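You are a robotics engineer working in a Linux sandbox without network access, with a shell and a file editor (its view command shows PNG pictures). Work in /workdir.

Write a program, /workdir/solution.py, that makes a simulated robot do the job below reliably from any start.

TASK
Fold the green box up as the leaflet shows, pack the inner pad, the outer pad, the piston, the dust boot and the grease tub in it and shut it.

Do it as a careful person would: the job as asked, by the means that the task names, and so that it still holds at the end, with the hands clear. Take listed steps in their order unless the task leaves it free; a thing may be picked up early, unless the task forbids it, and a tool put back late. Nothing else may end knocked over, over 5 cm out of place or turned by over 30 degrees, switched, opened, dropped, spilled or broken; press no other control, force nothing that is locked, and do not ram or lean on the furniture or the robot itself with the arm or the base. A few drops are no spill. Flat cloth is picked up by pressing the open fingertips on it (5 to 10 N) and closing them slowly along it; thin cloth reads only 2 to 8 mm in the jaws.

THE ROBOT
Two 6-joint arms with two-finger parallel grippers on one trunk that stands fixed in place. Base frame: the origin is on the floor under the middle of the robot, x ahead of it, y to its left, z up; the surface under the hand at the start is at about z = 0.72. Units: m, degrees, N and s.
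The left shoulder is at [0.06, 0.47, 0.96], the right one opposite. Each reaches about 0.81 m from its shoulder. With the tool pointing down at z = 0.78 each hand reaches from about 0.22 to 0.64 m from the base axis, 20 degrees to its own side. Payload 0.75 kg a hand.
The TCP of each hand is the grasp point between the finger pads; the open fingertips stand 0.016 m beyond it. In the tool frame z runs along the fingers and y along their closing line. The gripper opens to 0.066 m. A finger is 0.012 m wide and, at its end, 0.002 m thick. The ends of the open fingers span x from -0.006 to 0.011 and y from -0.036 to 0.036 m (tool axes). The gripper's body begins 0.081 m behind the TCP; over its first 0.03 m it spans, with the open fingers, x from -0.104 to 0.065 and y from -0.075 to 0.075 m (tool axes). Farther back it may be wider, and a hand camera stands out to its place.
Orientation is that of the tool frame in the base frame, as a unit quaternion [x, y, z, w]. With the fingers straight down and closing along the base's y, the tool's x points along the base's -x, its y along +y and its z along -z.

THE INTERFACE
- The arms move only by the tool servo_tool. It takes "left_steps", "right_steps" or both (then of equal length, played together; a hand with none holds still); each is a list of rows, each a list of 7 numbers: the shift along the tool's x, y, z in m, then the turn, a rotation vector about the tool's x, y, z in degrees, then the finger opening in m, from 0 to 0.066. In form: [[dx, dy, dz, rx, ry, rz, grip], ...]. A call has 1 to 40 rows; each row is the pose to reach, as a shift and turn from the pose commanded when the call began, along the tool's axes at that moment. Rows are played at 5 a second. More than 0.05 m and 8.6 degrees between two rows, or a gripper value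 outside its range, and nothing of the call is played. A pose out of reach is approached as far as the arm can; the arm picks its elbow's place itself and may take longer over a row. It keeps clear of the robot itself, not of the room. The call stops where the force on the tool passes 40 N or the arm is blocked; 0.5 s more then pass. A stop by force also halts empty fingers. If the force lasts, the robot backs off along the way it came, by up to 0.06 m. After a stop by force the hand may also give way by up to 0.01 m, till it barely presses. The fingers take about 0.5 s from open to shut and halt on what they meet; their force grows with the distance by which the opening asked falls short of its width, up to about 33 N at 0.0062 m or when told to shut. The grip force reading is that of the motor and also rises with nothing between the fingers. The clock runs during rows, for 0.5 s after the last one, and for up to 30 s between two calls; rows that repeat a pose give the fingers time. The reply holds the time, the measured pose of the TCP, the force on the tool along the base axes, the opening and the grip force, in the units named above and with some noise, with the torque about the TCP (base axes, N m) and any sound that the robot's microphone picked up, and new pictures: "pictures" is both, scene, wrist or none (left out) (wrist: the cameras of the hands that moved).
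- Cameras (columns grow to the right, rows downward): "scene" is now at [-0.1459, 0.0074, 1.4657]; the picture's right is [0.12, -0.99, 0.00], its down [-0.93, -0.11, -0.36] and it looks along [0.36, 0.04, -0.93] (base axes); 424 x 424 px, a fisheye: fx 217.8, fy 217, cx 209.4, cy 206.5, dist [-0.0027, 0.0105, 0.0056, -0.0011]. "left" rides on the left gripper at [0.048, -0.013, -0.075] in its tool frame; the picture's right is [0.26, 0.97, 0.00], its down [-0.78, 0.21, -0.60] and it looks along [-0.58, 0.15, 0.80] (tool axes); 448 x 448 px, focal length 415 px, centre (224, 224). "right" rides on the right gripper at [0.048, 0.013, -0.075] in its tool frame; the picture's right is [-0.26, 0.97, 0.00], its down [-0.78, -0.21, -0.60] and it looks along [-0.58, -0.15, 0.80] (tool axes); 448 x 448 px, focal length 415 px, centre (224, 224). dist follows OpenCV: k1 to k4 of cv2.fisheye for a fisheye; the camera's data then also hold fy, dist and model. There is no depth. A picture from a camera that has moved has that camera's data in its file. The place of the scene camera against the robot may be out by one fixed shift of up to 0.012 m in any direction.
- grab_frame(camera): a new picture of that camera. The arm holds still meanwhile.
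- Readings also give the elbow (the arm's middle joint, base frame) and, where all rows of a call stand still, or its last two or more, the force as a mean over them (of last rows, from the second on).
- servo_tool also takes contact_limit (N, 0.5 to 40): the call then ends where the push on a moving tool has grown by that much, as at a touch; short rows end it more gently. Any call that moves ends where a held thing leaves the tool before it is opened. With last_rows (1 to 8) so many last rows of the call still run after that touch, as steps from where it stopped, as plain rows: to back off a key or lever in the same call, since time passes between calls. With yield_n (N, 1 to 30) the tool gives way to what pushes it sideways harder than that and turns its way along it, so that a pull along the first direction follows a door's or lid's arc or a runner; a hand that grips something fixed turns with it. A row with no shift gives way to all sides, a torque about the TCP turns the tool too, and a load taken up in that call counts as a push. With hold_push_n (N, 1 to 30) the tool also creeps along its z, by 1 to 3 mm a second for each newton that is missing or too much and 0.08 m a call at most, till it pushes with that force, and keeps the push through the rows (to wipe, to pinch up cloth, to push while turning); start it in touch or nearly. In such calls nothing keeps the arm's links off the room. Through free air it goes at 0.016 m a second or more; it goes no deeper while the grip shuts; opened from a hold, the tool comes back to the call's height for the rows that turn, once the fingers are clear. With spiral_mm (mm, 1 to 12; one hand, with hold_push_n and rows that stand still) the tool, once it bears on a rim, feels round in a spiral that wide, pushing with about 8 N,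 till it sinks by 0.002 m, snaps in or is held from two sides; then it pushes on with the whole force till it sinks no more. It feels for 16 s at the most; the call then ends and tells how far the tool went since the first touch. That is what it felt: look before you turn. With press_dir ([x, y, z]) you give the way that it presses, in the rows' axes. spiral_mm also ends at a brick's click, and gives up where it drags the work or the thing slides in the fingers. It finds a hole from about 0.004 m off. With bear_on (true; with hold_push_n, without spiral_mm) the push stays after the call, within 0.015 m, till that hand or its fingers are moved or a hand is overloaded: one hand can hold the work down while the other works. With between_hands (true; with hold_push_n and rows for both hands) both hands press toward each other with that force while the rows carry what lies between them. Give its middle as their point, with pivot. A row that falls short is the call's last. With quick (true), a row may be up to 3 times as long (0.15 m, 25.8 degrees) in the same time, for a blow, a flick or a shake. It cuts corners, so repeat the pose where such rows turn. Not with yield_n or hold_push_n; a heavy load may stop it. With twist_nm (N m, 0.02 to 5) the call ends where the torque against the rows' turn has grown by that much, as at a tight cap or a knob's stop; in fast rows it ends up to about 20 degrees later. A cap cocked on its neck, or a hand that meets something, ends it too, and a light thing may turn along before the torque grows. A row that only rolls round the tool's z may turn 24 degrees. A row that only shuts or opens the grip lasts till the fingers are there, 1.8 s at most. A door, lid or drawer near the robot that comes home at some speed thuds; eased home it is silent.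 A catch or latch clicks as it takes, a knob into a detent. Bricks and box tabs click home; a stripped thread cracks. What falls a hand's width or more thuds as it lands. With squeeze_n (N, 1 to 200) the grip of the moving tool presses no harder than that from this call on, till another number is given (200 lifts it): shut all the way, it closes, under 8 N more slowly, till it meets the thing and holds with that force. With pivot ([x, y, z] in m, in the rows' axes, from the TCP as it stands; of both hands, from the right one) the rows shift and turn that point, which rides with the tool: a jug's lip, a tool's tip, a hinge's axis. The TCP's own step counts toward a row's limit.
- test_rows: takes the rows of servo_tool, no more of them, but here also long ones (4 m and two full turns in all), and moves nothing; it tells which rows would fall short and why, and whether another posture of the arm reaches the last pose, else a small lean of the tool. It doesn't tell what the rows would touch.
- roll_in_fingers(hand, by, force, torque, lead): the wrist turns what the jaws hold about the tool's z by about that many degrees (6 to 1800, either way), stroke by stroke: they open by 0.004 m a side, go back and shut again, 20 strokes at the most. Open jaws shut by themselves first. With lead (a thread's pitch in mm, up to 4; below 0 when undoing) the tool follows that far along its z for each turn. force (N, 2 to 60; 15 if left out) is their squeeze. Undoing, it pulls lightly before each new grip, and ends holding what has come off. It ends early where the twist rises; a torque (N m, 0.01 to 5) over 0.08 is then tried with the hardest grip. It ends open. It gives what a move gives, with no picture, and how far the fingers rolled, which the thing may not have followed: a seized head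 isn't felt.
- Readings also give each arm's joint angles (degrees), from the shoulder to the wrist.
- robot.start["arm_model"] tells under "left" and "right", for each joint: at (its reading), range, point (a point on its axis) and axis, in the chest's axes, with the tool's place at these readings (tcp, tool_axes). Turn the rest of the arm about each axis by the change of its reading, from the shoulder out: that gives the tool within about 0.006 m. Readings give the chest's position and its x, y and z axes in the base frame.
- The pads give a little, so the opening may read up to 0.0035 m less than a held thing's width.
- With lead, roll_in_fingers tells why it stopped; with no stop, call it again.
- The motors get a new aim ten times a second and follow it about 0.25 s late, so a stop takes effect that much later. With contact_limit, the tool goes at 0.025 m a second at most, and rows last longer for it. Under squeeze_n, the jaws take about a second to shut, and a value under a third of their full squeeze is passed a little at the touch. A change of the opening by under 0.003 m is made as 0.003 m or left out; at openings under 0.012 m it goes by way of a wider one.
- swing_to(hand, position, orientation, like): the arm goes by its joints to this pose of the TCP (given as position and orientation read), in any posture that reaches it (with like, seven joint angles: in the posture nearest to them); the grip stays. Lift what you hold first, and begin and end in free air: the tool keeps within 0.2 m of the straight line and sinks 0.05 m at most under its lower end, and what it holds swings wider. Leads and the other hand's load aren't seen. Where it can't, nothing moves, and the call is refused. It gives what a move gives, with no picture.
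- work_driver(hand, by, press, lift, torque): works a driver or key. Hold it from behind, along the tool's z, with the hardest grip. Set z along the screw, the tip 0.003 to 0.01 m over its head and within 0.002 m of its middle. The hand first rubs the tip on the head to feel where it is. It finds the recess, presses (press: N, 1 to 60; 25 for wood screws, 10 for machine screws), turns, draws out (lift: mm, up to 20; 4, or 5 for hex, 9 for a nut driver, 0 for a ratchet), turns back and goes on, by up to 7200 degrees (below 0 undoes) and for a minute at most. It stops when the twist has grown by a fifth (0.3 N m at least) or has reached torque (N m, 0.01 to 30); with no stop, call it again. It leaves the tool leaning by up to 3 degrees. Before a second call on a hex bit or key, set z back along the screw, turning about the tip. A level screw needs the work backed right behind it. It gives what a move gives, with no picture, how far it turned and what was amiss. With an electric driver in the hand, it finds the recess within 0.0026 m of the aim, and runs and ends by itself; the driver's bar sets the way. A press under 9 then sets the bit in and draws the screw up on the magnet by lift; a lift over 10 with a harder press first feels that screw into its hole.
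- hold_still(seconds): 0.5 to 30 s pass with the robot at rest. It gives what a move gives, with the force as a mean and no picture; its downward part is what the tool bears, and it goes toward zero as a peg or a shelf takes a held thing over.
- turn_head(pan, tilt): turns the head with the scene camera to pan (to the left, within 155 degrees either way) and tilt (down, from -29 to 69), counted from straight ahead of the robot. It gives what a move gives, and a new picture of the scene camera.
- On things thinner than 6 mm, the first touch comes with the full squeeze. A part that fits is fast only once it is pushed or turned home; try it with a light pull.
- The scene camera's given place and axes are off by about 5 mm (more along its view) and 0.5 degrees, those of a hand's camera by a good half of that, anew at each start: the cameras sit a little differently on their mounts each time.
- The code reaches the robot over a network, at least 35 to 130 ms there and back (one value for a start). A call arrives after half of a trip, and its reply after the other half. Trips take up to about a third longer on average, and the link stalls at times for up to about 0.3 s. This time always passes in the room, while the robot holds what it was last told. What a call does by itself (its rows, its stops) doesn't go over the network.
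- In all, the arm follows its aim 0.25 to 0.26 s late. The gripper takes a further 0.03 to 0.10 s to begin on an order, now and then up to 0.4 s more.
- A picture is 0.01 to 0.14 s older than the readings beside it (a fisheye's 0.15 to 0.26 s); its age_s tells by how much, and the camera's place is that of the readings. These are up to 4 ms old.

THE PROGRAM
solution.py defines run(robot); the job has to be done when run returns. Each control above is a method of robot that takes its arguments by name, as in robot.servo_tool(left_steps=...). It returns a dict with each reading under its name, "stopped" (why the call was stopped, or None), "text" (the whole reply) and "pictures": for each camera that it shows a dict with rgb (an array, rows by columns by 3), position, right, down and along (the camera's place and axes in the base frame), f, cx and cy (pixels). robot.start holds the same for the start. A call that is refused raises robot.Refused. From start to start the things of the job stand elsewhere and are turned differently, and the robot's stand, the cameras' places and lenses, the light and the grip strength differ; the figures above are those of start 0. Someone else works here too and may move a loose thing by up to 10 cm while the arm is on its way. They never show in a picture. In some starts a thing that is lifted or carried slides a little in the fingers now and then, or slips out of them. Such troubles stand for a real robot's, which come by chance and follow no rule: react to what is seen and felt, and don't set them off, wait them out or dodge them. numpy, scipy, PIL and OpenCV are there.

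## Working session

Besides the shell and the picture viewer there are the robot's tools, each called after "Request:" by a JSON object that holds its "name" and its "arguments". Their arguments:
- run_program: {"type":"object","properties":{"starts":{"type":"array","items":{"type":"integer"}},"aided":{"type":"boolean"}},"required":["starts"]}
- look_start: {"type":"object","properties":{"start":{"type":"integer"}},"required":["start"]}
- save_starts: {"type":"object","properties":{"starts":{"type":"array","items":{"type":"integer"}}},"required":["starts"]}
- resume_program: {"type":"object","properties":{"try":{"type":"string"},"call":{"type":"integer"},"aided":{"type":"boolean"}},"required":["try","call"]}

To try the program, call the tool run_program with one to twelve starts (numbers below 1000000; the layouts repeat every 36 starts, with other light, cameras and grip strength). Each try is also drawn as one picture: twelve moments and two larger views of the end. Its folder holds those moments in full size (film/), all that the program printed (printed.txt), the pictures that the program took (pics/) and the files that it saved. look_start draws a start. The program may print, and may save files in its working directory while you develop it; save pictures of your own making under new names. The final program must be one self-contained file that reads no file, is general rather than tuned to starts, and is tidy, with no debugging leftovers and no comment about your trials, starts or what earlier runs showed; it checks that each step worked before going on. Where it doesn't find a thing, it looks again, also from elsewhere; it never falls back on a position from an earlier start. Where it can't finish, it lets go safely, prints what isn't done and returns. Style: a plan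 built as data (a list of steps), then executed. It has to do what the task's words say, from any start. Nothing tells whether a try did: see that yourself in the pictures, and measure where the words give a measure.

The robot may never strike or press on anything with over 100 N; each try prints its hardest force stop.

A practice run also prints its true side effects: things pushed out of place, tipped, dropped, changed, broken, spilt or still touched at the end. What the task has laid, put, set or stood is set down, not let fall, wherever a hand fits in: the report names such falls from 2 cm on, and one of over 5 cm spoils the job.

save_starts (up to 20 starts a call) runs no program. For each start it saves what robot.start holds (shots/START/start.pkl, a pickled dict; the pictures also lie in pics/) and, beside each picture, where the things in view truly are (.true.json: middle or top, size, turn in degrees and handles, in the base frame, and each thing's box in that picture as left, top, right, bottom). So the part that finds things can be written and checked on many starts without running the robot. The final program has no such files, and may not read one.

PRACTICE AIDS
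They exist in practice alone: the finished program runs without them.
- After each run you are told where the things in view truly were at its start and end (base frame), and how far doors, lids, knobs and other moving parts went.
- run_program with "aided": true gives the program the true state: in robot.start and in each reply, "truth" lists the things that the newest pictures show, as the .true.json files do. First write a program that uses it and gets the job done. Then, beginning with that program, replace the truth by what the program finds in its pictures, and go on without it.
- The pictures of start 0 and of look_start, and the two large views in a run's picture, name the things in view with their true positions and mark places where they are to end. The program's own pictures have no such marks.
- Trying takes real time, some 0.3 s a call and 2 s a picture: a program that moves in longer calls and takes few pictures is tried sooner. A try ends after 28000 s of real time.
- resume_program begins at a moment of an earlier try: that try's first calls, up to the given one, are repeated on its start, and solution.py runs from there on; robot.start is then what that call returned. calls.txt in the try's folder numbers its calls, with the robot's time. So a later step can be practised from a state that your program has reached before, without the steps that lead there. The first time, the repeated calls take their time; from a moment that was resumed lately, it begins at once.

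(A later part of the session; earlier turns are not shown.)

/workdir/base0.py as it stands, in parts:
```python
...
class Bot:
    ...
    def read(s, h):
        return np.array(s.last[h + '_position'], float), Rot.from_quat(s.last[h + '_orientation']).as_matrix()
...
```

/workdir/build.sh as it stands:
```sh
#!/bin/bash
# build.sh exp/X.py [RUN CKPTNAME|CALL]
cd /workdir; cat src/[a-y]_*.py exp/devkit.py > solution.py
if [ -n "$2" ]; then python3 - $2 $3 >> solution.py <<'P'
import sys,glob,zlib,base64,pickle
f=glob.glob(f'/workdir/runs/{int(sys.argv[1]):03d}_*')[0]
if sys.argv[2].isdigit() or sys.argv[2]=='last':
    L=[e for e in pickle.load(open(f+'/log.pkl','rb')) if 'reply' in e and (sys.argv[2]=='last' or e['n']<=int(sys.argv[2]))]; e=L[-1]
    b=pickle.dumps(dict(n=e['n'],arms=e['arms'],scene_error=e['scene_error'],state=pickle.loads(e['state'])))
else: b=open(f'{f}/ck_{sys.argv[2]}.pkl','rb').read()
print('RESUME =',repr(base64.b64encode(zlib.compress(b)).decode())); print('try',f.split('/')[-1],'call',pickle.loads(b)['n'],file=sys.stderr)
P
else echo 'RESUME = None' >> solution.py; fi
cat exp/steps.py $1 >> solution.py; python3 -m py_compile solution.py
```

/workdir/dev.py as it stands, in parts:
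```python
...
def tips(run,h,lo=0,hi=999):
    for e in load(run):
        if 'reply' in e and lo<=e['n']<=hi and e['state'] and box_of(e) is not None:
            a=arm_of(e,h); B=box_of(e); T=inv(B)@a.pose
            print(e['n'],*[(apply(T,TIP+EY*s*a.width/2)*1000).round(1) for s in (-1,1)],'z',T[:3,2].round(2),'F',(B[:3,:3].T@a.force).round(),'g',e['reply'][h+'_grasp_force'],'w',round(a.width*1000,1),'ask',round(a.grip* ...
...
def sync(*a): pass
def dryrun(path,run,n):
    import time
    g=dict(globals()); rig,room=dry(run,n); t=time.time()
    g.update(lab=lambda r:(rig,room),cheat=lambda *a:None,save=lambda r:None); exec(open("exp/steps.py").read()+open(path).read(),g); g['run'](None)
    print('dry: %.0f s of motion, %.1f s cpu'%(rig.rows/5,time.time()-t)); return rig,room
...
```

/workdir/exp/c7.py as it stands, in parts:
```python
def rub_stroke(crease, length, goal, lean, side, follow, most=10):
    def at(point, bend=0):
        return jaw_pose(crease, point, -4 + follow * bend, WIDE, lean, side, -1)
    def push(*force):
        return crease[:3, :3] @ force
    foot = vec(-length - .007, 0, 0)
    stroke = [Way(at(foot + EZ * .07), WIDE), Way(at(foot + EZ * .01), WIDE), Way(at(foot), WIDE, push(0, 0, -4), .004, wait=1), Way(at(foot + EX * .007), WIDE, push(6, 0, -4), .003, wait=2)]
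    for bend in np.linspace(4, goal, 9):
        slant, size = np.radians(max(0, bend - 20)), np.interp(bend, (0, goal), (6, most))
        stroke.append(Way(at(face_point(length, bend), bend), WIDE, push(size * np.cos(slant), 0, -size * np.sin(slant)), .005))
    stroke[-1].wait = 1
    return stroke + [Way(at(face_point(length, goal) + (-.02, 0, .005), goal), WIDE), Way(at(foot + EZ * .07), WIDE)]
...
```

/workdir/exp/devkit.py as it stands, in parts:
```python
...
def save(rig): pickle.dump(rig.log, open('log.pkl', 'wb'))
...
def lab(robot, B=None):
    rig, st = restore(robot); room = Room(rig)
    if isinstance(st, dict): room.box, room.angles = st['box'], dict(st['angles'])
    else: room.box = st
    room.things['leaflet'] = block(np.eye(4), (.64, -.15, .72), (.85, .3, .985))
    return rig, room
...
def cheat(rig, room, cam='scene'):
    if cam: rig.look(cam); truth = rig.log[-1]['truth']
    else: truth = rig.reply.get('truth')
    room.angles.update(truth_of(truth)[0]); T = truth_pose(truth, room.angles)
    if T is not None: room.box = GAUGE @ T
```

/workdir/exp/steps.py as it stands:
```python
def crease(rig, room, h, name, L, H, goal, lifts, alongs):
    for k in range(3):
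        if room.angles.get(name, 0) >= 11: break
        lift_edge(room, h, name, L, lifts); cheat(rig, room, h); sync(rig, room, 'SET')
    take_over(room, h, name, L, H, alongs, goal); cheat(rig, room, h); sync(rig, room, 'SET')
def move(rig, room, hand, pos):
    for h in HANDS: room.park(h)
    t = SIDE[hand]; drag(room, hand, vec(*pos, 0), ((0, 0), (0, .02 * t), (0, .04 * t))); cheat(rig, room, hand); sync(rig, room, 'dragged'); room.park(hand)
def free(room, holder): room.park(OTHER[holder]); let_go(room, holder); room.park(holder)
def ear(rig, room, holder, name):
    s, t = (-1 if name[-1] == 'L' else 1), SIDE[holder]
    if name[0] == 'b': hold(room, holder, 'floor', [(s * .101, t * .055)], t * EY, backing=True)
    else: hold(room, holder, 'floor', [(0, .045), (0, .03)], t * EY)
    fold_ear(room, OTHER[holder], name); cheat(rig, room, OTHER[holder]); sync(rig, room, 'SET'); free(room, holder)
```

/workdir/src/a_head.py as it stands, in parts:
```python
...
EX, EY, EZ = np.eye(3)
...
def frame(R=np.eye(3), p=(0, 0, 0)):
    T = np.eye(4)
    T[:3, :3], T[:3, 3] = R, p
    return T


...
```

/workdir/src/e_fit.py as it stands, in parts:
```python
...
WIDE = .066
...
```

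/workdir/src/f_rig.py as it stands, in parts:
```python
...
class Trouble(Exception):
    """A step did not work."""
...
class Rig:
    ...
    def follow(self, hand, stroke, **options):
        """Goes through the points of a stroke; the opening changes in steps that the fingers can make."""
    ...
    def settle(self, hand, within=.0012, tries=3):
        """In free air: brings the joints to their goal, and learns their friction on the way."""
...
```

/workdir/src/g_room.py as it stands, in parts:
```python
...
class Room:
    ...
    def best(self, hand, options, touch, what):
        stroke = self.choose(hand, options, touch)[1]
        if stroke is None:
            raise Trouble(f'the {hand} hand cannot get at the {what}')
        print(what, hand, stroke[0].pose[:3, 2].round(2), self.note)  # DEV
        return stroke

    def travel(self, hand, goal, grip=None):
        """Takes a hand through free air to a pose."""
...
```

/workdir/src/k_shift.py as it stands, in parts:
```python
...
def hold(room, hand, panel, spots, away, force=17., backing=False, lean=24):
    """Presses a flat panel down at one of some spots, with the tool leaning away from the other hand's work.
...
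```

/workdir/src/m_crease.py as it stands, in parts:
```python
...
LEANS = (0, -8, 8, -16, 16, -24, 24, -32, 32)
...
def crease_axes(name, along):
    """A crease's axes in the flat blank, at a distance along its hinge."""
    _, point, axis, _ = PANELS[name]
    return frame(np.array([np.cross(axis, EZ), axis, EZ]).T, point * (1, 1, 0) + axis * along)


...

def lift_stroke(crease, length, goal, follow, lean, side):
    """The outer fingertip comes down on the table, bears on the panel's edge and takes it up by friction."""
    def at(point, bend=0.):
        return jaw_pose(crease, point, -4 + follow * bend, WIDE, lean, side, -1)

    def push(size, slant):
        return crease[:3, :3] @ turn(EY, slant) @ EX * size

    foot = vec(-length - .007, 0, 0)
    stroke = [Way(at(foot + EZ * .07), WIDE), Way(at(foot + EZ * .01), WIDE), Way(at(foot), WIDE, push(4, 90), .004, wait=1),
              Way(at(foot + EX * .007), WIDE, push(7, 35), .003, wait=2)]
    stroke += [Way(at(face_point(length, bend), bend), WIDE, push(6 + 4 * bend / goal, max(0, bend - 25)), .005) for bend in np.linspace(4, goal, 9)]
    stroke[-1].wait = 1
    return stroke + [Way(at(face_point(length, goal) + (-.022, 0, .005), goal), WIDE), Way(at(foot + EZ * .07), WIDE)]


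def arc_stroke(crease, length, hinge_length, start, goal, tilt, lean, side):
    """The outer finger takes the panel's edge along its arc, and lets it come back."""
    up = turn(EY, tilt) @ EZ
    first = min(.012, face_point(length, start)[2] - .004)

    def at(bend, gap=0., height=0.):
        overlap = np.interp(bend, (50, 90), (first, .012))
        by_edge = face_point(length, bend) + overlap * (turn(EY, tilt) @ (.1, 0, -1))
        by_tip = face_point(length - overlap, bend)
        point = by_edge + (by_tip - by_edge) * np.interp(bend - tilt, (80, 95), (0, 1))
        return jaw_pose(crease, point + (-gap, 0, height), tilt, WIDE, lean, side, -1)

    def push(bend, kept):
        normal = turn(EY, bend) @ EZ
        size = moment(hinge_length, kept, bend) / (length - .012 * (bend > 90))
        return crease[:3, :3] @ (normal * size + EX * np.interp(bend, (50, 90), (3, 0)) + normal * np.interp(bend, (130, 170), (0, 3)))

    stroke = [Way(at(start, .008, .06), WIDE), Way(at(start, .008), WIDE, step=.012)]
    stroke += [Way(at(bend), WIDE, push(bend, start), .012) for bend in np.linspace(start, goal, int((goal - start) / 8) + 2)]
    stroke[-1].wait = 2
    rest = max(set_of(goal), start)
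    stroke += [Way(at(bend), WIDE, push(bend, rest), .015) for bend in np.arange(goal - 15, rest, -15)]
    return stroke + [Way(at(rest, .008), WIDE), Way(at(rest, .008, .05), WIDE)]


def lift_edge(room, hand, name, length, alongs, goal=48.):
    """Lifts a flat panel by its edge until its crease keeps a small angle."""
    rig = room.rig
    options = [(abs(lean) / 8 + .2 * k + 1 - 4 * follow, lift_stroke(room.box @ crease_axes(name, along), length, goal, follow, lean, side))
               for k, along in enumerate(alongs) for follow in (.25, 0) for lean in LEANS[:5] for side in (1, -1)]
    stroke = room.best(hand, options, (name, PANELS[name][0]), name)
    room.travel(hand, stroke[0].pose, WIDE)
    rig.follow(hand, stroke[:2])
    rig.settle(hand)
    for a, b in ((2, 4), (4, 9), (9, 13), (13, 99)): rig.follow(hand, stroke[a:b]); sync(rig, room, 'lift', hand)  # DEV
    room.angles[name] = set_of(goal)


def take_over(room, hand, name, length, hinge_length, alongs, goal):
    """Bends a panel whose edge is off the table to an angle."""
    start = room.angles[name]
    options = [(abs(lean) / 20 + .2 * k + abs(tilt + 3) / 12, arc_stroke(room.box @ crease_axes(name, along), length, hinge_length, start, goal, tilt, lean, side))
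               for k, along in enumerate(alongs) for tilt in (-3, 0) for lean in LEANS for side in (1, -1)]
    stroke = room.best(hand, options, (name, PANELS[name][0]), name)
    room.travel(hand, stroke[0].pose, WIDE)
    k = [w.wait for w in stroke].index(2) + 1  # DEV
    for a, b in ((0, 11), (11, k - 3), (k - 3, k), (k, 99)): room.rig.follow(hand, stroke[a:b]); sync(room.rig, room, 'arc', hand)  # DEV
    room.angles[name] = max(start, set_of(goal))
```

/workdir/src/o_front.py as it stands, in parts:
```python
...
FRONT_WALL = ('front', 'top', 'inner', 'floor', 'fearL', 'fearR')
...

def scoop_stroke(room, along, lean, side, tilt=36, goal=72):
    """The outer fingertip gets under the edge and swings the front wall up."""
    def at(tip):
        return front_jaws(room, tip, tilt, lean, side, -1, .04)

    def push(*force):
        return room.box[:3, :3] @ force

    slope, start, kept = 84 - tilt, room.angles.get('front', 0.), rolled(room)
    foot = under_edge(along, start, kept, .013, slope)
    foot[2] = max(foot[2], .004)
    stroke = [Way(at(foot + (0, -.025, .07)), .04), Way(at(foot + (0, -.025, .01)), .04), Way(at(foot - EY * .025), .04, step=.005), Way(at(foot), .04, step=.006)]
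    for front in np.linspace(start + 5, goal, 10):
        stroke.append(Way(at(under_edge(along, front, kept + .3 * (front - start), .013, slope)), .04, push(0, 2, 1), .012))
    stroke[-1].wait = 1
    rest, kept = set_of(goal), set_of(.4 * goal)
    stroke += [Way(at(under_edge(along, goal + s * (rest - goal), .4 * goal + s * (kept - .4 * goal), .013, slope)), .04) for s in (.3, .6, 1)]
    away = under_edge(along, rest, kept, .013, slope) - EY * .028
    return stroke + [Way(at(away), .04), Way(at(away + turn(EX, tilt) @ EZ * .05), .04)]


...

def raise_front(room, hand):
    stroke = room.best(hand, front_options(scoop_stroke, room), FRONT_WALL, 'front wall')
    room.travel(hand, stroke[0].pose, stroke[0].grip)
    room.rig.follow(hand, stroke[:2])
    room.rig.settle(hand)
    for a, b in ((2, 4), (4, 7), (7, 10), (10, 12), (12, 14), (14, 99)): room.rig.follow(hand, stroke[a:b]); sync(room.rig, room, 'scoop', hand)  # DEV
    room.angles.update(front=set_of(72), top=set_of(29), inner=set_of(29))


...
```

Request:
{"name": "resume_program", "arguments": {"try": "021_start34", "call": 32, "aided": true}}

```text
start 34: the program ran to its end; ended at 231 s after 94 calls; force stops 0; side effects: none; picture: runs/031_start34/film.png
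truly, at the start (base frame, m): green box middle [0.419, 0.02, 0.721], turned -4.0 degrees; inner pad middle [0.285, -0.14, 0.728], turned -55.0 degrees; green box inside top [0.419, 0.022, 0.723], turned -4.0 degrees; outer pad middle [0.587, -0.21, 0.728], turned -152.0 degrees; piston middle [0.32, -0.273, 0.733], turned 165.0 degrees; dust boot middle [0.4, -0.21, 0.728], turned -4.0 degrees; grease tub middle [0.615, -0.116, 0.732], turned -122.0 degrees; green box back wall middle [0.426, 0.12, 0.721], turned to -0.0 degrees (shut 90.0, open 0.0); green box left side middle [0.293, 0.028, 0.721], turned to 0.0 degrees (shut 90.0, open 0.0); green box front wall middle [0.412, -0.081, 0.721], turned to -0.0 degrees (shut 90.0, open 0.0); green box right side middle [0.544, 0.011, 0.721], turned to 0.0 degrees (shut 90.0, open 0.0); green box left back ear middle [0.3, 0.128, 0.721], turned to 0.0 degrees (shut 90.0, open 0.0); green box right back ear middle [0.551, 0.111, 0.721], turned to 0.0 degrees (shut 90.0, open 0.0); green box wall top middle [0.41, -0.108, 0.721], turned to -0.0 degrees (shut 90.0, open 0.0); green box lid middle [0.432, 0.216, 0.721], turned to 0.0 degrees (shut 90.0, open 0.0); green box left front ear middle [0.286, -0.074, 0.721], turned to -0.0 degrees (shut 90.0, open 0.0)
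truly, at the end (base frame, m): green box middle [0.37, 0.091, 0.722], turned 0.0 degrees; inner pad middle [0.284, -0.19, 0.728], turned -43.0 degrees; green box inside top [0.37, 0.093, 0.723], turned 0.0 degrees; outer pad middle [0.587, -0.21, 0.728], turned -152.0 degrees; piston middle [0.32, -0.273, 0.733], turned 165.0 degrees; dust boot middle [0.4, -0.21, 0.728], turned -4.0 degrees; grease tub middle [0.615, -0.116, 0.732], turned -122.0 degrees; new thermostat middle [0.368, -0.543, 0.745], turned -90.0 degrees; coolant outlet middle [0.283, -0.373, 0.749], turned -90.0 degrees; green box lid flap middle [0.372, 0.379, 0.722], turned to 0.3 degrees (shut 90.0, open 0.0); rusty thermostat middle [0.498, -0.543, 0.745], turned -90.0 degrees; green box lid middle [0.371, 0.287, 0.721], turned to 0.0 degrees (shut 90.0, open 0.0); green box left lid wing middle [0.256, 0.291, 0.722], turned to 0.4 degrees (shut 90.0, open 0.0); scrap tray middle [0.378, -0.693, 0.735], turned -90.0 degrees; green box right lid wing middle [0.487, 0.29, 0.722], turned to 0.3 degrees (shut 90.0, open 0.0); green box back wall middle [0.37, 0.192, 0.722], turned to -0.0 degrees (shut 90.0, open 0.0)
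truly, parts that move: green box back wall turns from 90 (shut) to 0 (open) degrees: -0 at the start, -0 to 0.1 on the way, -0 at the end; green box left side turns from 90 (shut) to 0 (open) degrees: 0 at the start, 0 to 0.3 on the way, 0.3 at the end; green box front wall turns from 90 (shut) to 0 (open) degrees: -0 at the start, -0 to 0.1 on the way, 0 at the end; green box right side turns from 90 (shut) to 0 (open) degrees: 0 at the start, 0 to 1.2 on the way, 1.2 at the end; green box left back ear turns from 90 (shut) to 0 (open) degrees: 0 at the start, 0 to 0.1 on the way, 0.1 at the end; green box right back ear turns from 90 (shut) to 0 (open) degrees: 0 at the start, 0 to 0.4 on the way, 0.4 at the end; green box wall top turns from 90 (shut) to 0 (open) degrees: -0 at the start, -0.1 to -0 on the way, -0.1 at the end; green box lid turns from 90 (shut) to 0 (open) degrees: 0 at the start, 0 to 0 on the way, 0 at the end
 65.9 g 0 |  | 420 79 721 y-1 t0
73 arc        tip -36 57 3.6 miss -2.9 6.8 -6.1 F -16 16 17 w 65.9 g 0 |  | 420 79 721 y-1 t0
74 arc        tip -79 51 89.2 miss -0.6 1.0 -0.4 F -0 1 -7 w 65.9 g 0 |  | 420 79 721 y-1 t0
75 SET        |  | 420 79 721 y-1 t0
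floor right [ 0.21  0.31 -0.93] cost 1.36 slack 14 gap 54 q [55. 48. 64.  0. 45.  1.]
84 dragged    |  | 376 86 721 y-4 t0
floor right [ 0.03  0.41 -0.91] cost 0.03 slack 20 gap 52 q [58. 40. 82. 18. 36. 52.]
sideR left [-0.07  0.01 -1.  ] cost 1.33 slack 9 gap 53 q [ 36.  54.  51.   4.  78. 120.]
93 lift       tip 117 51 1.8 miss 0.3 1.3 -0.5 F 25 -11 -4 w 65.9 g 0 |  | 376 86 721 y-4 t0
94 lift       tip 101 46 13.3 miss -11.0 -3.8 -6.3 F 19 -14 -7 w 65.9 g 0 |  | 374 88 721 y-3 t0
95 lift       tip 87 47 20.6 miss -15.1 -3.3 -10.7 F 17 -11 -7 w 65.9 g 0 |  | 374 88 721 y-3 t0
96 lift       tip 123 50 71.5 miss -0.3 0.5 -0.8 F -21 12 1 w 65.9 g 0 |  | 374 88 721 y-3 t0
97 SET        |  | 374 88 721 y-3 t0
sideR left [-0.07  0.   -1.  ] cost 0.94 slack 11 gap 57 q [ 36.  53.  54.   4.  76. 121.]
103 lift       tip 116 50 1.7 miss -0.4 0.3 -0.7 F 26 -13 -5 w 65.9 g 0 |  | 374 88 721 y-3 t0
104 lift       tip 102 46 16.3 miss -9.9 -3.8 -3.4 F 19 -12 -6 w 65.9 g 0 |  | 372 90 721 y-2 t0
105 lift       tip 89 47 22.1 miss -13.1 -2.6 -9.3 F 16 -11 -7 w 65.9 g 0 |  | 372 90 721 y-2 t0
106 lift       tip 125 51 70.3 miss 1.6 1.3 -2.0 F -20 13 1 w 65.9 g 0 |  | 372 90 721 y-2 t0
107 SET        |  | 372 90 721 y-2 t0
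sideR left [-0.07  0.   -1.  ] cost 0.72 slack 12 gap 59 q [ 36.  52.  56.   4.  75. 122.]
113 lift       tip 116 51 1.8 miss -0.1 1.1 -0.5 F 26 -12 -5 w 65.9 g 0 |  | 372 90 721 y-2 t0
114 lift       tip 100 46 15.0 miss -12.0 -3.7 -4.6 F 19 -13 -7 w 65.9 g 0 |  | 370 91 721 y0 t0
115 lift       tip 88 49 22.2 miss -13.9 -1.4 -9.1 F 16 -11 -6 w 65.9 g 0 |  | 370 91 721 y0 t0
116 lift       tip 123 51 70.6 miss -0.1 0.5 -1.7 F -19 12 2 w 65.9 g 0 |  | 370 91 721 y0 t0
117 SET        |  | 370 91 721 y0 t0
sideR left [-0.05  0.   -1.  ] cost 0.04 slack 14 gap 28 q [ 35.  50.  60.   4.  72. 123.]
119 arc        tip 85 49 44.1 miss -7.0 -0.9 0.3 F 18 -12 -4 w 65.9 g 0 | sideR 1 | 370 91 721 y0 t0
120 arc        tip 28 53 16.1 miss -10.6 3.0 -7.0 F 11 -9 -5 w 65.9 g 0 |  | 370 91 721 y0 t0
121 arc        tip 26 55 4.3 miss -7.6 5.2 -5.4 F 1 -1 22 w 63.7 g 0 |  | 370 91 721 y0 t0
122 arc        tip 80 50 92.0 miss 1.2 0.1 2.4 F -3 2 -8 w 65.9 g 0 |  | 370 91 721 y0 t0
123 SET        |  | 370 91 721 y0 t0
```

```bash
cd /workdir && sed -n 3,13p runs/031*/printed.txt | cut -c1-150; python3 -c "
from dev import *
tips(31,'left',44,50);tips(31,'left',91,94)"
```

```text
floor right [ 0.    0.52 -0.86] cost 0.59 slack 12 gap 39 q [46. 50. 66. 30. 44. 30.]
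sideL left [ 0.07 -0.   -1.  ] cost 0.02 slack 30 gap 25 q [ 58.  27. 102.  -2.  48. -31.]
49 lift       tip -118 31 1.8 miss -1.8 1.0 -0.5 F -13 11 10 w 65.9 g 0 |  | 418 79 721 y0 t0
50 lift       tip -102 32 21.5 miss 10.2 2.1 1.9 F -4 3 -6 w 65.9 g 0 |  | 419 79 721 y-1 t0
51 lift       tip -91 35 28.9 miss 11.1 5.3 -2.4 F -9 11 2 w 65.9 g 0 |  | 419 79 721 y-1 t0
52 lift       tip -123 27 70.5 miss 0.1 -3.0 -1.8 F 9 -12 -4 w 65.9 g 0 |  | 419 79 721 y-1 t0
53 SET        |  | 419 79 721 y-1 t0
sideL left [ 0.07 -0.   -1.  ] cost 0.00 slack 29 gap 26 q [ 58.  27. 102.  -2.  48. -31.]
58 lift       tip -120 32 1.8 miss -4.0 1.6 -0.5 F -13 7 12 w 65.9 g 0 |  | 419 79 721 y0 t0
59 lift       tip -102 33 21.9 miss 10.0 2.9 2.2 F -3 3 -8 w 65.9 g 0 |  | 419 79 721 y-1 t0
60 lift       tip -90 36 29.5 miss 12.2 6.3 -1.8 F -11 11 3 w 65.9 g 0 |  | 419 79 721 y-1 t0
44 [-92.1 357.2 313.7] [-92.5 423.1 314.1] z [ 0.    0.01 -1.  ] F [ 4.  1. -0.] g 0.0 w 65.9 ask 66.0
45 [-157.4   31.1   69. ] [-91.6  31.3  73.4] z [ 0.07  0.   -1.  ] F [-7. 11.  3.] g 0.1 w 65.9 ask 66.0
46 [-158.3   32.7    7.8] [-92.6  32.5  11.9] z [ 0.06  0.01 -1.  ] F [-2.  3.  4.] g 0.1 w 65.9 ask 66.0
47 [-156.6   31.2    7.4] [-90.9  30.8  12. ] z [ 0.07  0.   -1.  ] F [-2.  2. -9.] g 0.1 w 65.9 ask 66.0
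48 [-157.2   29.5   10. ] [-91.4  29.7  14.3] z [ 0.07 -0.   -1.  ] F [ 0. -1. -8.] g 0.1 w 65.9 ask 66.0
49 [-151.    31.5   -0.6] [-85.2  30.5   4.1] z [ 0.07  0.01 -1.  ] F [-13.  11.  10.] g 0.1 w 65.9 ask 66.0
50 [-134.8   32.2   22.1] [-68.9  32.   21. ] z [-0.02 -0.   -1.  ] F [-4.  3. -6.] g 0.1 w 65.9 ask 66.0
91 [157.4  49.3  10.7] [91.6 49.4 14.9] z [-0.06 -0.   -1.  ] F [ 16. -10.  -6.] g 0.0 w 65.9 ask 66.0
92 [157.7  50.3  11.4] [91.9 50.3 15.7] z [-0.07 -0.   -1.  ] F [-4.  1.  3.] g 0.1 w 65.9 ask 66.0
93 [149.5  51.5  -0.7] [83.8 51.1  4.4] z [-0.08  0.   -1.  ] F [ 25. -11.  -4.] g 0.1 w 65.9 ask 66.0
94 [134.   46.2  13.5] [68.1 46.2 13.1] z [ 0.01 -0.   -1.  ] F [ 19. -14.  -7.] g 0.1 w 65.9 ask 66.0
```

```bash
cd /workdir && python3 - <<'E'
new=open('src/m_crease.py').read(); old=open('exp/m_crease_pinch.old').read()
rub=new[new.index("def lift_stroke"):new.index("def arc_stroke")].replace('def lift_stroke','def rub_stroke')
new=new[:new.index("def lift_stroke")]+old[old.index("def lift_stroke"):old.index("def arc_stroke")]+new[new.index("def arc_stroke"):new.index("def lift_edge")]+old[old.index("def lift_edge"):old.index("def take_over")]+new[new.index("def take_over"):]
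new=new.replace("at(height, -2, WIDE)","at(height, -3.2, WIDE)").replace("reach(start)[0] - 2, reach","reach(start)[0] - 3.2, reach")
open('src/m_crease.py','w').write(new)
s=open('src/o_front.py').read()
s=s.replace("def scoop_stroke",rub+"def scoop_stroke")
s=s.replace("def raise_front",'''def lift_front(room, hand):
    crease = room.box @ frame(p=(0, -.0034, 0)) @ crease_axes('top', 0)
    options = [(abs(lean) / 8 + 1 - 4 * follow, rub_stroke(crease, .0482, 58, follow, lean, side)) for follow in (.25, 0) for lean in LEANS[:5] for side in (1, -1)]
    stroke = room.best(hand, options, FRONT_WALL, 'inner wall')
    room.travel(hand, stroke[0].pose, WIDE)
    room.rig.follow(hand, stroke[:2])
    room.rig.settle(hand)
    for a, b in ((2, 4), (4, 9), (9, 13), (13, 99)): room.rig.follow(hand, stroke[a:b]); sync(room.rig, room, 'rub', hand)  # DEV
    room.angles.update(top=16, inner=3)


def raise_front''')
open('src/o_front.py','w').write(s)
s=open('exp/steps.py').read()
s=s.replace("lift_edge(room, h, name, L, lifts); cheat(rig, room, h); sync(rig, room, 'SET')\n","lift_edge(room, h, name, L, lifts); cheat(rig, room, h); sync(rig, room, 'SET')\n    if room.angles.get(name, 0) < 11: raise Trouble('no lift')\n")
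open('exp/steps.py','w').write(s)
E
cat > exp/c8.py <<'E'
def run(robot):
    rig, room = lab(robot)
    try:
        move(rig, room, 'right', (.37, .10))
        hold(room, 'right', 'floor', [(-.04, -.055)], -EY)
        crease(rig, room, 'left', 'sideR', .0477, .1466, 172, (-.05, -.03), (-.05, -.03)); free(room, 'right')
        move(rig, room, 'right', (.415, .08))
        hold(room, 'right', 'floor', [(.02, -.05)], -EY)
        crease(rig, room, 'left', 'sideL', .0477, .1466, 172, (.05, .03), (.05, .03)); free(room, 'right')
    except Trouble as e: print('TROUBLE', e)
    finally:
        save(rig)
E
python3 -c "
from dev import *
dryrun('exp/c8.py',31,999)" | tail -19; ./build.sh exp/c8.py 31 last
```

```text
floor right [ 0.19  0.32 -0.93] cost 1.33 slack 16 gap 54 q [60. 44. 71.  0. 41.  1.]
floor right [ 0.01  0.41 -0.91] cost 0.03 slack 20 gap 52 q [58. 42. 79. 19. 39. 48.]
sideR left [-0.06  0.   -1.  ] cost 0.17 slack 13 gap 17 q [ 35.  50.  60.   4.  72. -57.]
sideR left [-0.05  0.   -1.  ] cost 0.01 slack 14 gap 15 q [ 35.  50.  60.   4.  72. -57.]
floor right [ 0.19  0.32 -0.93] cost 1.33 slack 14 gap 37 q [60. 46. 68.  0. 43.  1.]
floor right [ 0.01  0.51 -0.86] cost 0.52 slack 13 gap 39 q [46. 49. 66. 30. 43. 30.]
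sideL left [ 0.06 -0.   -1.  ] cost 0.02 slack 21 gap 13 q [ 56.  26. 106.  -1.  46. -34.]
sideL left [ 0.05 -0.   -1.  ] cost 0.00 slack 28 gap 12 q [ 56.  26. 106.  -1.  46. -34.]
dry: 107 s of motion, 1.3 s cputry 031_start34 call 126
```

Request:
{"name": "resume_program", "arguments": {"try": "031_start34", "call": 126, "aided": true}}

```text
start 34: the program ran to its end; ended at 358 s after 63 calls; force stops 1, the hardest at 40 N; side effects: none; picture: runs/032_start34/film.png
truly, at the start (base frame, m): green box middle [0.419, 0.02, 0.721], turned -4.0 degrees; inner pad middle [0.285, -0.14, 0.728], turned -55.0 degrees; green box inside top [0.419, 0.022, 0.723], turned -4.0 degrees; outer pad middle [0.587, -0.21, 0.728], turned -152.0 degrees; piston middle [0.32, -0.273, 0.733], turned 165.0 degrees; dust boot middle [0.4, -0.21, 0.728], turned -4.0 degrees; grease tub middle [0.615, -0.116, 0.732], turned -122.0 degrees; green box back wall middle [0.426, 0.12, 0.721], turned to -0.0 degrees (shut 90.0, open 0.0); green box left side middle [0.293, 0.028, 0.721], turned to 0.0 degrees (shut 90.0, open 0.0); green box front wall middle [0.412, -0.081, 0.721], turned to -0.0 degrees (shut 90.0, open 0.0); green box right side middle [0.544, 0.011, 0.721], turned to 0.0 degrees (shut 90.0, open 0.0); green box left back ear middle [0.3, 0.128, 0.721], turned to 0.0 degrees (shut 90.0, open 0.0); green box right back ear middle [0.551, 0.111, 0.721], turned to 0.0 degrees (shut 90.0, open 0.0); green box wall top middle [0.41, -0.108, 0.721], turned to -0.0 degrees (shut 90.0, open 0.0); green box lid middle [0.432, 0.216, 0.721], turned to 0.0 degrees (shut 90.0, open 0.0); green box left front ear middle [0.286, -0.074, 0.721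], turned to -0.0 degrees (shut 90.0, open 0.0)
truly, at the end (base frame, m): green box middle [0.417, 0.081, 0.721], turned 4.0 degrees; inner pad middle [0.284, -0.19, 0.728], turned -43.0 degrees; green box inside top [0.417, 0.082, 0.723], turned 4.0 degrees; outer pad middle [0.587, -0.21, 0.728], turned -152.0 degrees; piston middle [0.32, -0.273, 0.733], turned 165.0 degrees; dust boot middle [0.4, -0.21, 0.728], turned -4.0 degrees; grease tub middle [0.615, -0.116, 0.732], turned -122.0 degrees; new thermostat middle [0.368, -0.543, 0.745], turned -90.0 degrees; coolant outlet middle [0.283, -0.373, 0.749], turned -90.0 degrees; green box lid flap middle [0.397, 0.367, 0.722], turned to 0.3 degrees (shut 90.0, open 0.0); rusty thermostat middle [0.498, -0.543, 0.745], turned -90.0 degrees; green box left lid wing middle [0.288, 0.272, 0.722], turned to 0.4 degrees (shut 90.0, open 0.0); scrap tray middle [0.378, -0.693, 0.735], turned -90.0 degrees; green box lid middle [0.403, 0.276, 0.721], turned to -0.0 degrees (shut 90.0, open 0.0); green box right lid wing middle [0.518, 0.287, 0.722], turned to 0.3 degrees (shut 90.0, open 0.0); green box left back ear middle [0.296, 0.171, 0.743], turned to -19.3 degrees (shut 90.0, open 0.0)
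truly, parts that move: green box back wall turns from 90 (shut) to 0 (open) degrees: -0 at the start, -0 to 0.1 on the way, 0 at the end; green box left side turns from 90 (shut) to 0 (open) degrees: 0 at the start, 0 to 150.8 on the way, 79.1 at the end; green box front wall turns from 90 (shut) to 0 (open) degrees: -0 at the start, -0 to 0.2 on the way, 0.1 at the end; green box right side turns from 90 (shut) to 0 (open) degrees: 0 at the start, 0 to 145.8 on the way, 76.3 at the end; green box left back ear turns from 90 (shut) to 0 (open) degrees: 0 at the start, -45.4 to 0.1 on the way, -19.3 at the end; green box right back ear turns from 90 (shut) to 0 (open) degrees: 0 at the start, -24.6 to 0.4 on the way, -9.5 at the end; green box wall top turns from 90 (shut) to 0 (open) degrees: -0 at the start, -0.1 to -0 on the way, -0.1 at the end; green box lid turns from 90 (shut) to 0 (open) degrees: 0 at the start, 0 to 0 on the way, -0 at the end
loor right [ 0.19  0.32 -0.93] cost 1.33 slack 16 gap 54 q [60. 44. 71.  0. 41.  1.]
132 dragged    | sideR 1 | 372 98 721 y0 t0
floor right [ 0.01  0.41 -0.91] cost 0.03 slack 20 gap 52 q [58. 42. 79. 19. 39. 47.]
sideR left [-0.06  0.   -1.  ] cost 0.20 slack 13 gap 17 q [ 35.  50.  60.   4.  72. -57.]
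142 lifted     tip 113 57 15.8 miss 0.8 7.4 -2.2 F 18 -8 -2 w 48.6 g 4 | sideR 38 | 369 100 721 y2 t0
144 SET        | sideR 13 | 369 100 721 y2 t0
sideR left [-0.05 -0.   -1.  ] cost 0.00 slack 15 gap 16 q [ 35.  49.  63.   4.  70. -55.]
146 arc        tip 80 52 41.0 miss 0.9 2.1 1.9 F 19 -10 -6 w 65.9 g 1 | sideR 73 | 368 101 721 y2 t0
147 arc        tip 39 49 29.6 miss 0.4 -0.6 6.2 F 16 -8 4 w 65.9 g 1 | bearR -3 fearR -3 sideR 137 | 368 101 721 y2 t0
148 arc        tip 41 48 20.4 miss 7.5 -1.9 10.7 F 7 -3 26 w 65.6 g 0 | bearR -25 fearR -25 sideR 146 | 368 101 721 y2 t0
149 arc        tip 78 50 93.1 miss -0.6 -0.3 4.0 F -2 2 -8 w 65.6 g 0 | bearR -10 fearR -10 sideR 78 | 367 101 721 y3 t0
150 SET        |  | 367 101 721 y3 t0
floor right [ 0.19  0.32 -0.93] cost 1.35 slack 14 gap 48 q [60. 46. 67.  0. 43.  1.]
159 dragged    | sideR 76 | 412 82 721 y5 t0
floor right [-0.04  0.51 -0.86] cost 1.00 slack 10 gap 39 q [46. 52. 62. 31. 48. 26.]
sideL left [ 0.06  0.   -1.  ] cost 0.10 slack 20 gap 19 q [ 57.  25. 107.  -2.  46. 154.]
169 lifted     tip -113 52 14.7 miss -1.1 2.4 -3.6 F -16 12 17 w 45.4 g 0 | sideL 6 | 413 82 721 y5 t0
171 SET        |  | 414 81 721 y5 t0
sideL left [ 0.06  0.   -1.  ] cost 0.00 slack 20 gap 21 q [ 57.  26. 107.  -2.  46. 153.]
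178 lifted     tip -117 50 14.3 miss -4.2 -0.2 -2.2 F -17 10 18 w 51.5 g 5 | sideL 40 | 414 81 721 y5 t0
180 SET        | sideL 15 | 415 81 721 y5 t0
sideL left [ 0.05  0.   -1.  ] cost 0.00 slack 21 gap 14 q [ 57.  26. 107.  -2.  46. 153.]
182 arc        tip -75 49 41.0 miss 3.0 -1.5 2.3 F -12 11 4 w 65.9 g 0 | sideL 82 | 415 81 721 y5 t0
183 arc        tip -38 49 26.7 miss 1.0 -0.6 3.5 F -14 11 18 w 65.9 g 0 | bearL -15 fearL -15 sideL 143 | 415 81 721 y4 t0
stopped: stopped in row 4 (left hand): the force on the tool passed its limit at 40 N (the readings are from after the stop); the commanded pose is now the measured one []
184 arc        tip -35 49 22.4 miss 0.0 0.0 0.0 F -3 1 3 w 65.9 g 0 | bearL -45 fearL -46 sideL 151 | 415 81 721 y4 t0
185 arc        tip -76 46 100.2 miss 2.4 -4.2 11.2 F -0 2 -8 w 65.9 g 0 | bearL -19 fearL -19 sideL 79 | 417 81 721 y4 t0
186 SET        |  | 417 81 721 y4 t0
```

```bash
cd /workdir && ls -la src exp && wc -l src/*.py exp/*.py dev.py && cat build.sh
```

```text
exp:
total 124
drwxr-xr-x  2 agent agent 4096 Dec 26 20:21 .
drwxr-xr-x 10 agent agent 4096 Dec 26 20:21 ..
-rw-r--r--  1 agent agent 1505 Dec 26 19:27 c1.py
-rw-r--r--  1 agent agent  855 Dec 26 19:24 c2.py
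-rw-r--r--  1 agent agent 1986 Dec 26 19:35 c3.py
-rw-r--r--  1 agent agent 1171 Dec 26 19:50 c4.py
-rw-r--r--  1 agent agent 1350 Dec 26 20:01 c5.py
-rw-r--r--  1 agent agent  328 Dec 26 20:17 c6.py
-rw-r--r--  1 agent agent 1612 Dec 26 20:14 c7.py
-rw-r--r--  1 agent agent  553 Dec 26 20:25 c8.py
-rw-r--r--  1 agent agent 1659 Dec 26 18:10 calib.py
-rw-r--r--  1 agent agent 6015 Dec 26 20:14 devkit.py
-rw-r--r--  1 agent agent 3913 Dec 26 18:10 e_move0.old
-rw-r--r--  1 agent agent 1650 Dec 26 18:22 fric.py
-rw-r--r--  1 agent agent 5205 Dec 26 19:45 m_crease_onehand.old
-rw-r--r--  1 agent agent 5756 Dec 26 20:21 m_crease_pinch.old
-rw-r--r--  1 agent agent 2120 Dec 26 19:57 n_ears_grip.old
-rw-r--r--  1 agent agent 3138 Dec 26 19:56 n_ears_sweep.old
-rw-r--r--  1 agent agent 1503 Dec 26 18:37 side1.py
-rw-r--r--  1 agent agent  957 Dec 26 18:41 side2.py
-rw-r--r--  1 agent agent 1316 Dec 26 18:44 side3.py
-rw-r--r--  1 agent agent 1335 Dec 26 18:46 side4.py
-rw-r--r--  1 agent agent 1615 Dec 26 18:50 side5.py
-rw-r--r--  1 agent agent 1543 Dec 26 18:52 side6.py
-rw-r--r--  1 agent agent 2515 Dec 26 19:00 side7.py
-rw-r--r--  1 agent agent 1579 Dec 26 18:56 side8.py
-rw-r--r--  1 agent agent 1371 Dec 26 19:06 side9.py
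-rw-r--r--  1 agent agent 1062 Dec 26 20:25 steps.py

src:
total 88
drwxr-xr-x  2 agent agent  4096 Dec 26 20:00 .
drwxr-xr-x 10 agent agent  4096 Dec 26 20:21 ..
-rw-r--r--  1 agent agent  1305 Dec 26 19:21 a_head.py
-rw-r--r--  1 agent agent  2483 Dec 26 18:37 b_kin.py
-rw-r--r--  1 agent agent  2490 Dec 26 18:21 c_model.py
-rw-r--r--  1 agent agent  7343 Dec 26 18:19 d_see.py
-rw-r--r--  1 agent agent  8081 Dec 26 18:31 e_fit.py
-rw-r--r--  1 agent agent 12638 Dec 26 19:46 f_rig.py
-rw-r--r--  1 agent agent  7716 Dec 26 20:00 g_room.py
-rw-r--r--  1 agent agent  5295 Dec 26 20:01 k_shift.py
-rw-r--r--  1 agent agent  5815 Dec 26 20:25 m_crease.py
-rw-r--r--  1 agent agent  2899 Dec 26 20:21 n_ears.py
-rw-r--r--  1 agent agent  6478 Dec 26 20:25 o_front.py
    59 src/a_head.py
    51 src/b_kin.py
    47 src/c_model.py
   147 src/d_see.py
   145 src/e_fit.py
   256 src/f_rig.py
   160 src/g_room.py
    88 src/k_shift.py
   108 src/m_crease.py
    51 src/n_ears.py
   119 src/o_front.py
    26 exp/c1.py
    14 exp/c2.py
    32 exp/c3.py
    18 exp/c4.py
    24 exp/c5.py
     8 exp/c6.py
    24 exp/c7.py
    12 exp/c8.py
    28 exp/calib.py
    99 exp/devkit.py
    23 exp/fric.py
    24 exp/side1.py
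    16 exp/side2.py
    22 exp/side3.py
    22 exp/side4.py
    24 exp/side5.py
    24 exp/side6.py
    39 exp/side7.py
    23 exp/side8.py
    25 exp/side9.py
    15 exp/steps.py
    84 dev.py
  1857 total
#!/bin/bash
# build.sh exp/X.py [RUN CKPTNAME|CALL]
cd /workdir; cat src/[a-y]_*.py exp/devkit.py > solution.py
if [ -n "$2" ]; then python3 - $2 $3 >> solution.py <<'P'
import sys,glob,zlib,base64,pickle
f=glob.glob(f'/workdir/runs/{int(sys.argv[1]):03d}_*')[0]
if sys.argv[2].isdigit() or sys.argv[2]=='last':
    L=[e for e in pickle.load(open(f+'/log.pkl','rb')) if 'reply' in e and (sys.argv[2]=='last' or e['n']<=int(sys.argv[2]))]; e=L[-1]
    b=pickle.dumps(dict(n=e['n'],arms=e['arms'],scene_error=e['scene_error'],state=pickle.loads(e['state'])))
else: b=open(f'{f}/ck_{sys.argv[2]}.pkl','rb').read()
print('RESUME =',repr(base64.b64encode(zlib.compress(b)).decode())); print('try',f.split('/')[-1],'call',pickle.loads(b)['n'],file=sys.stderr)
P
else echo 'RESUME = None' >> solution.py; fi
cat exp/steps.py $1 >> solution.py; python3 -m py_compile solution.py
```

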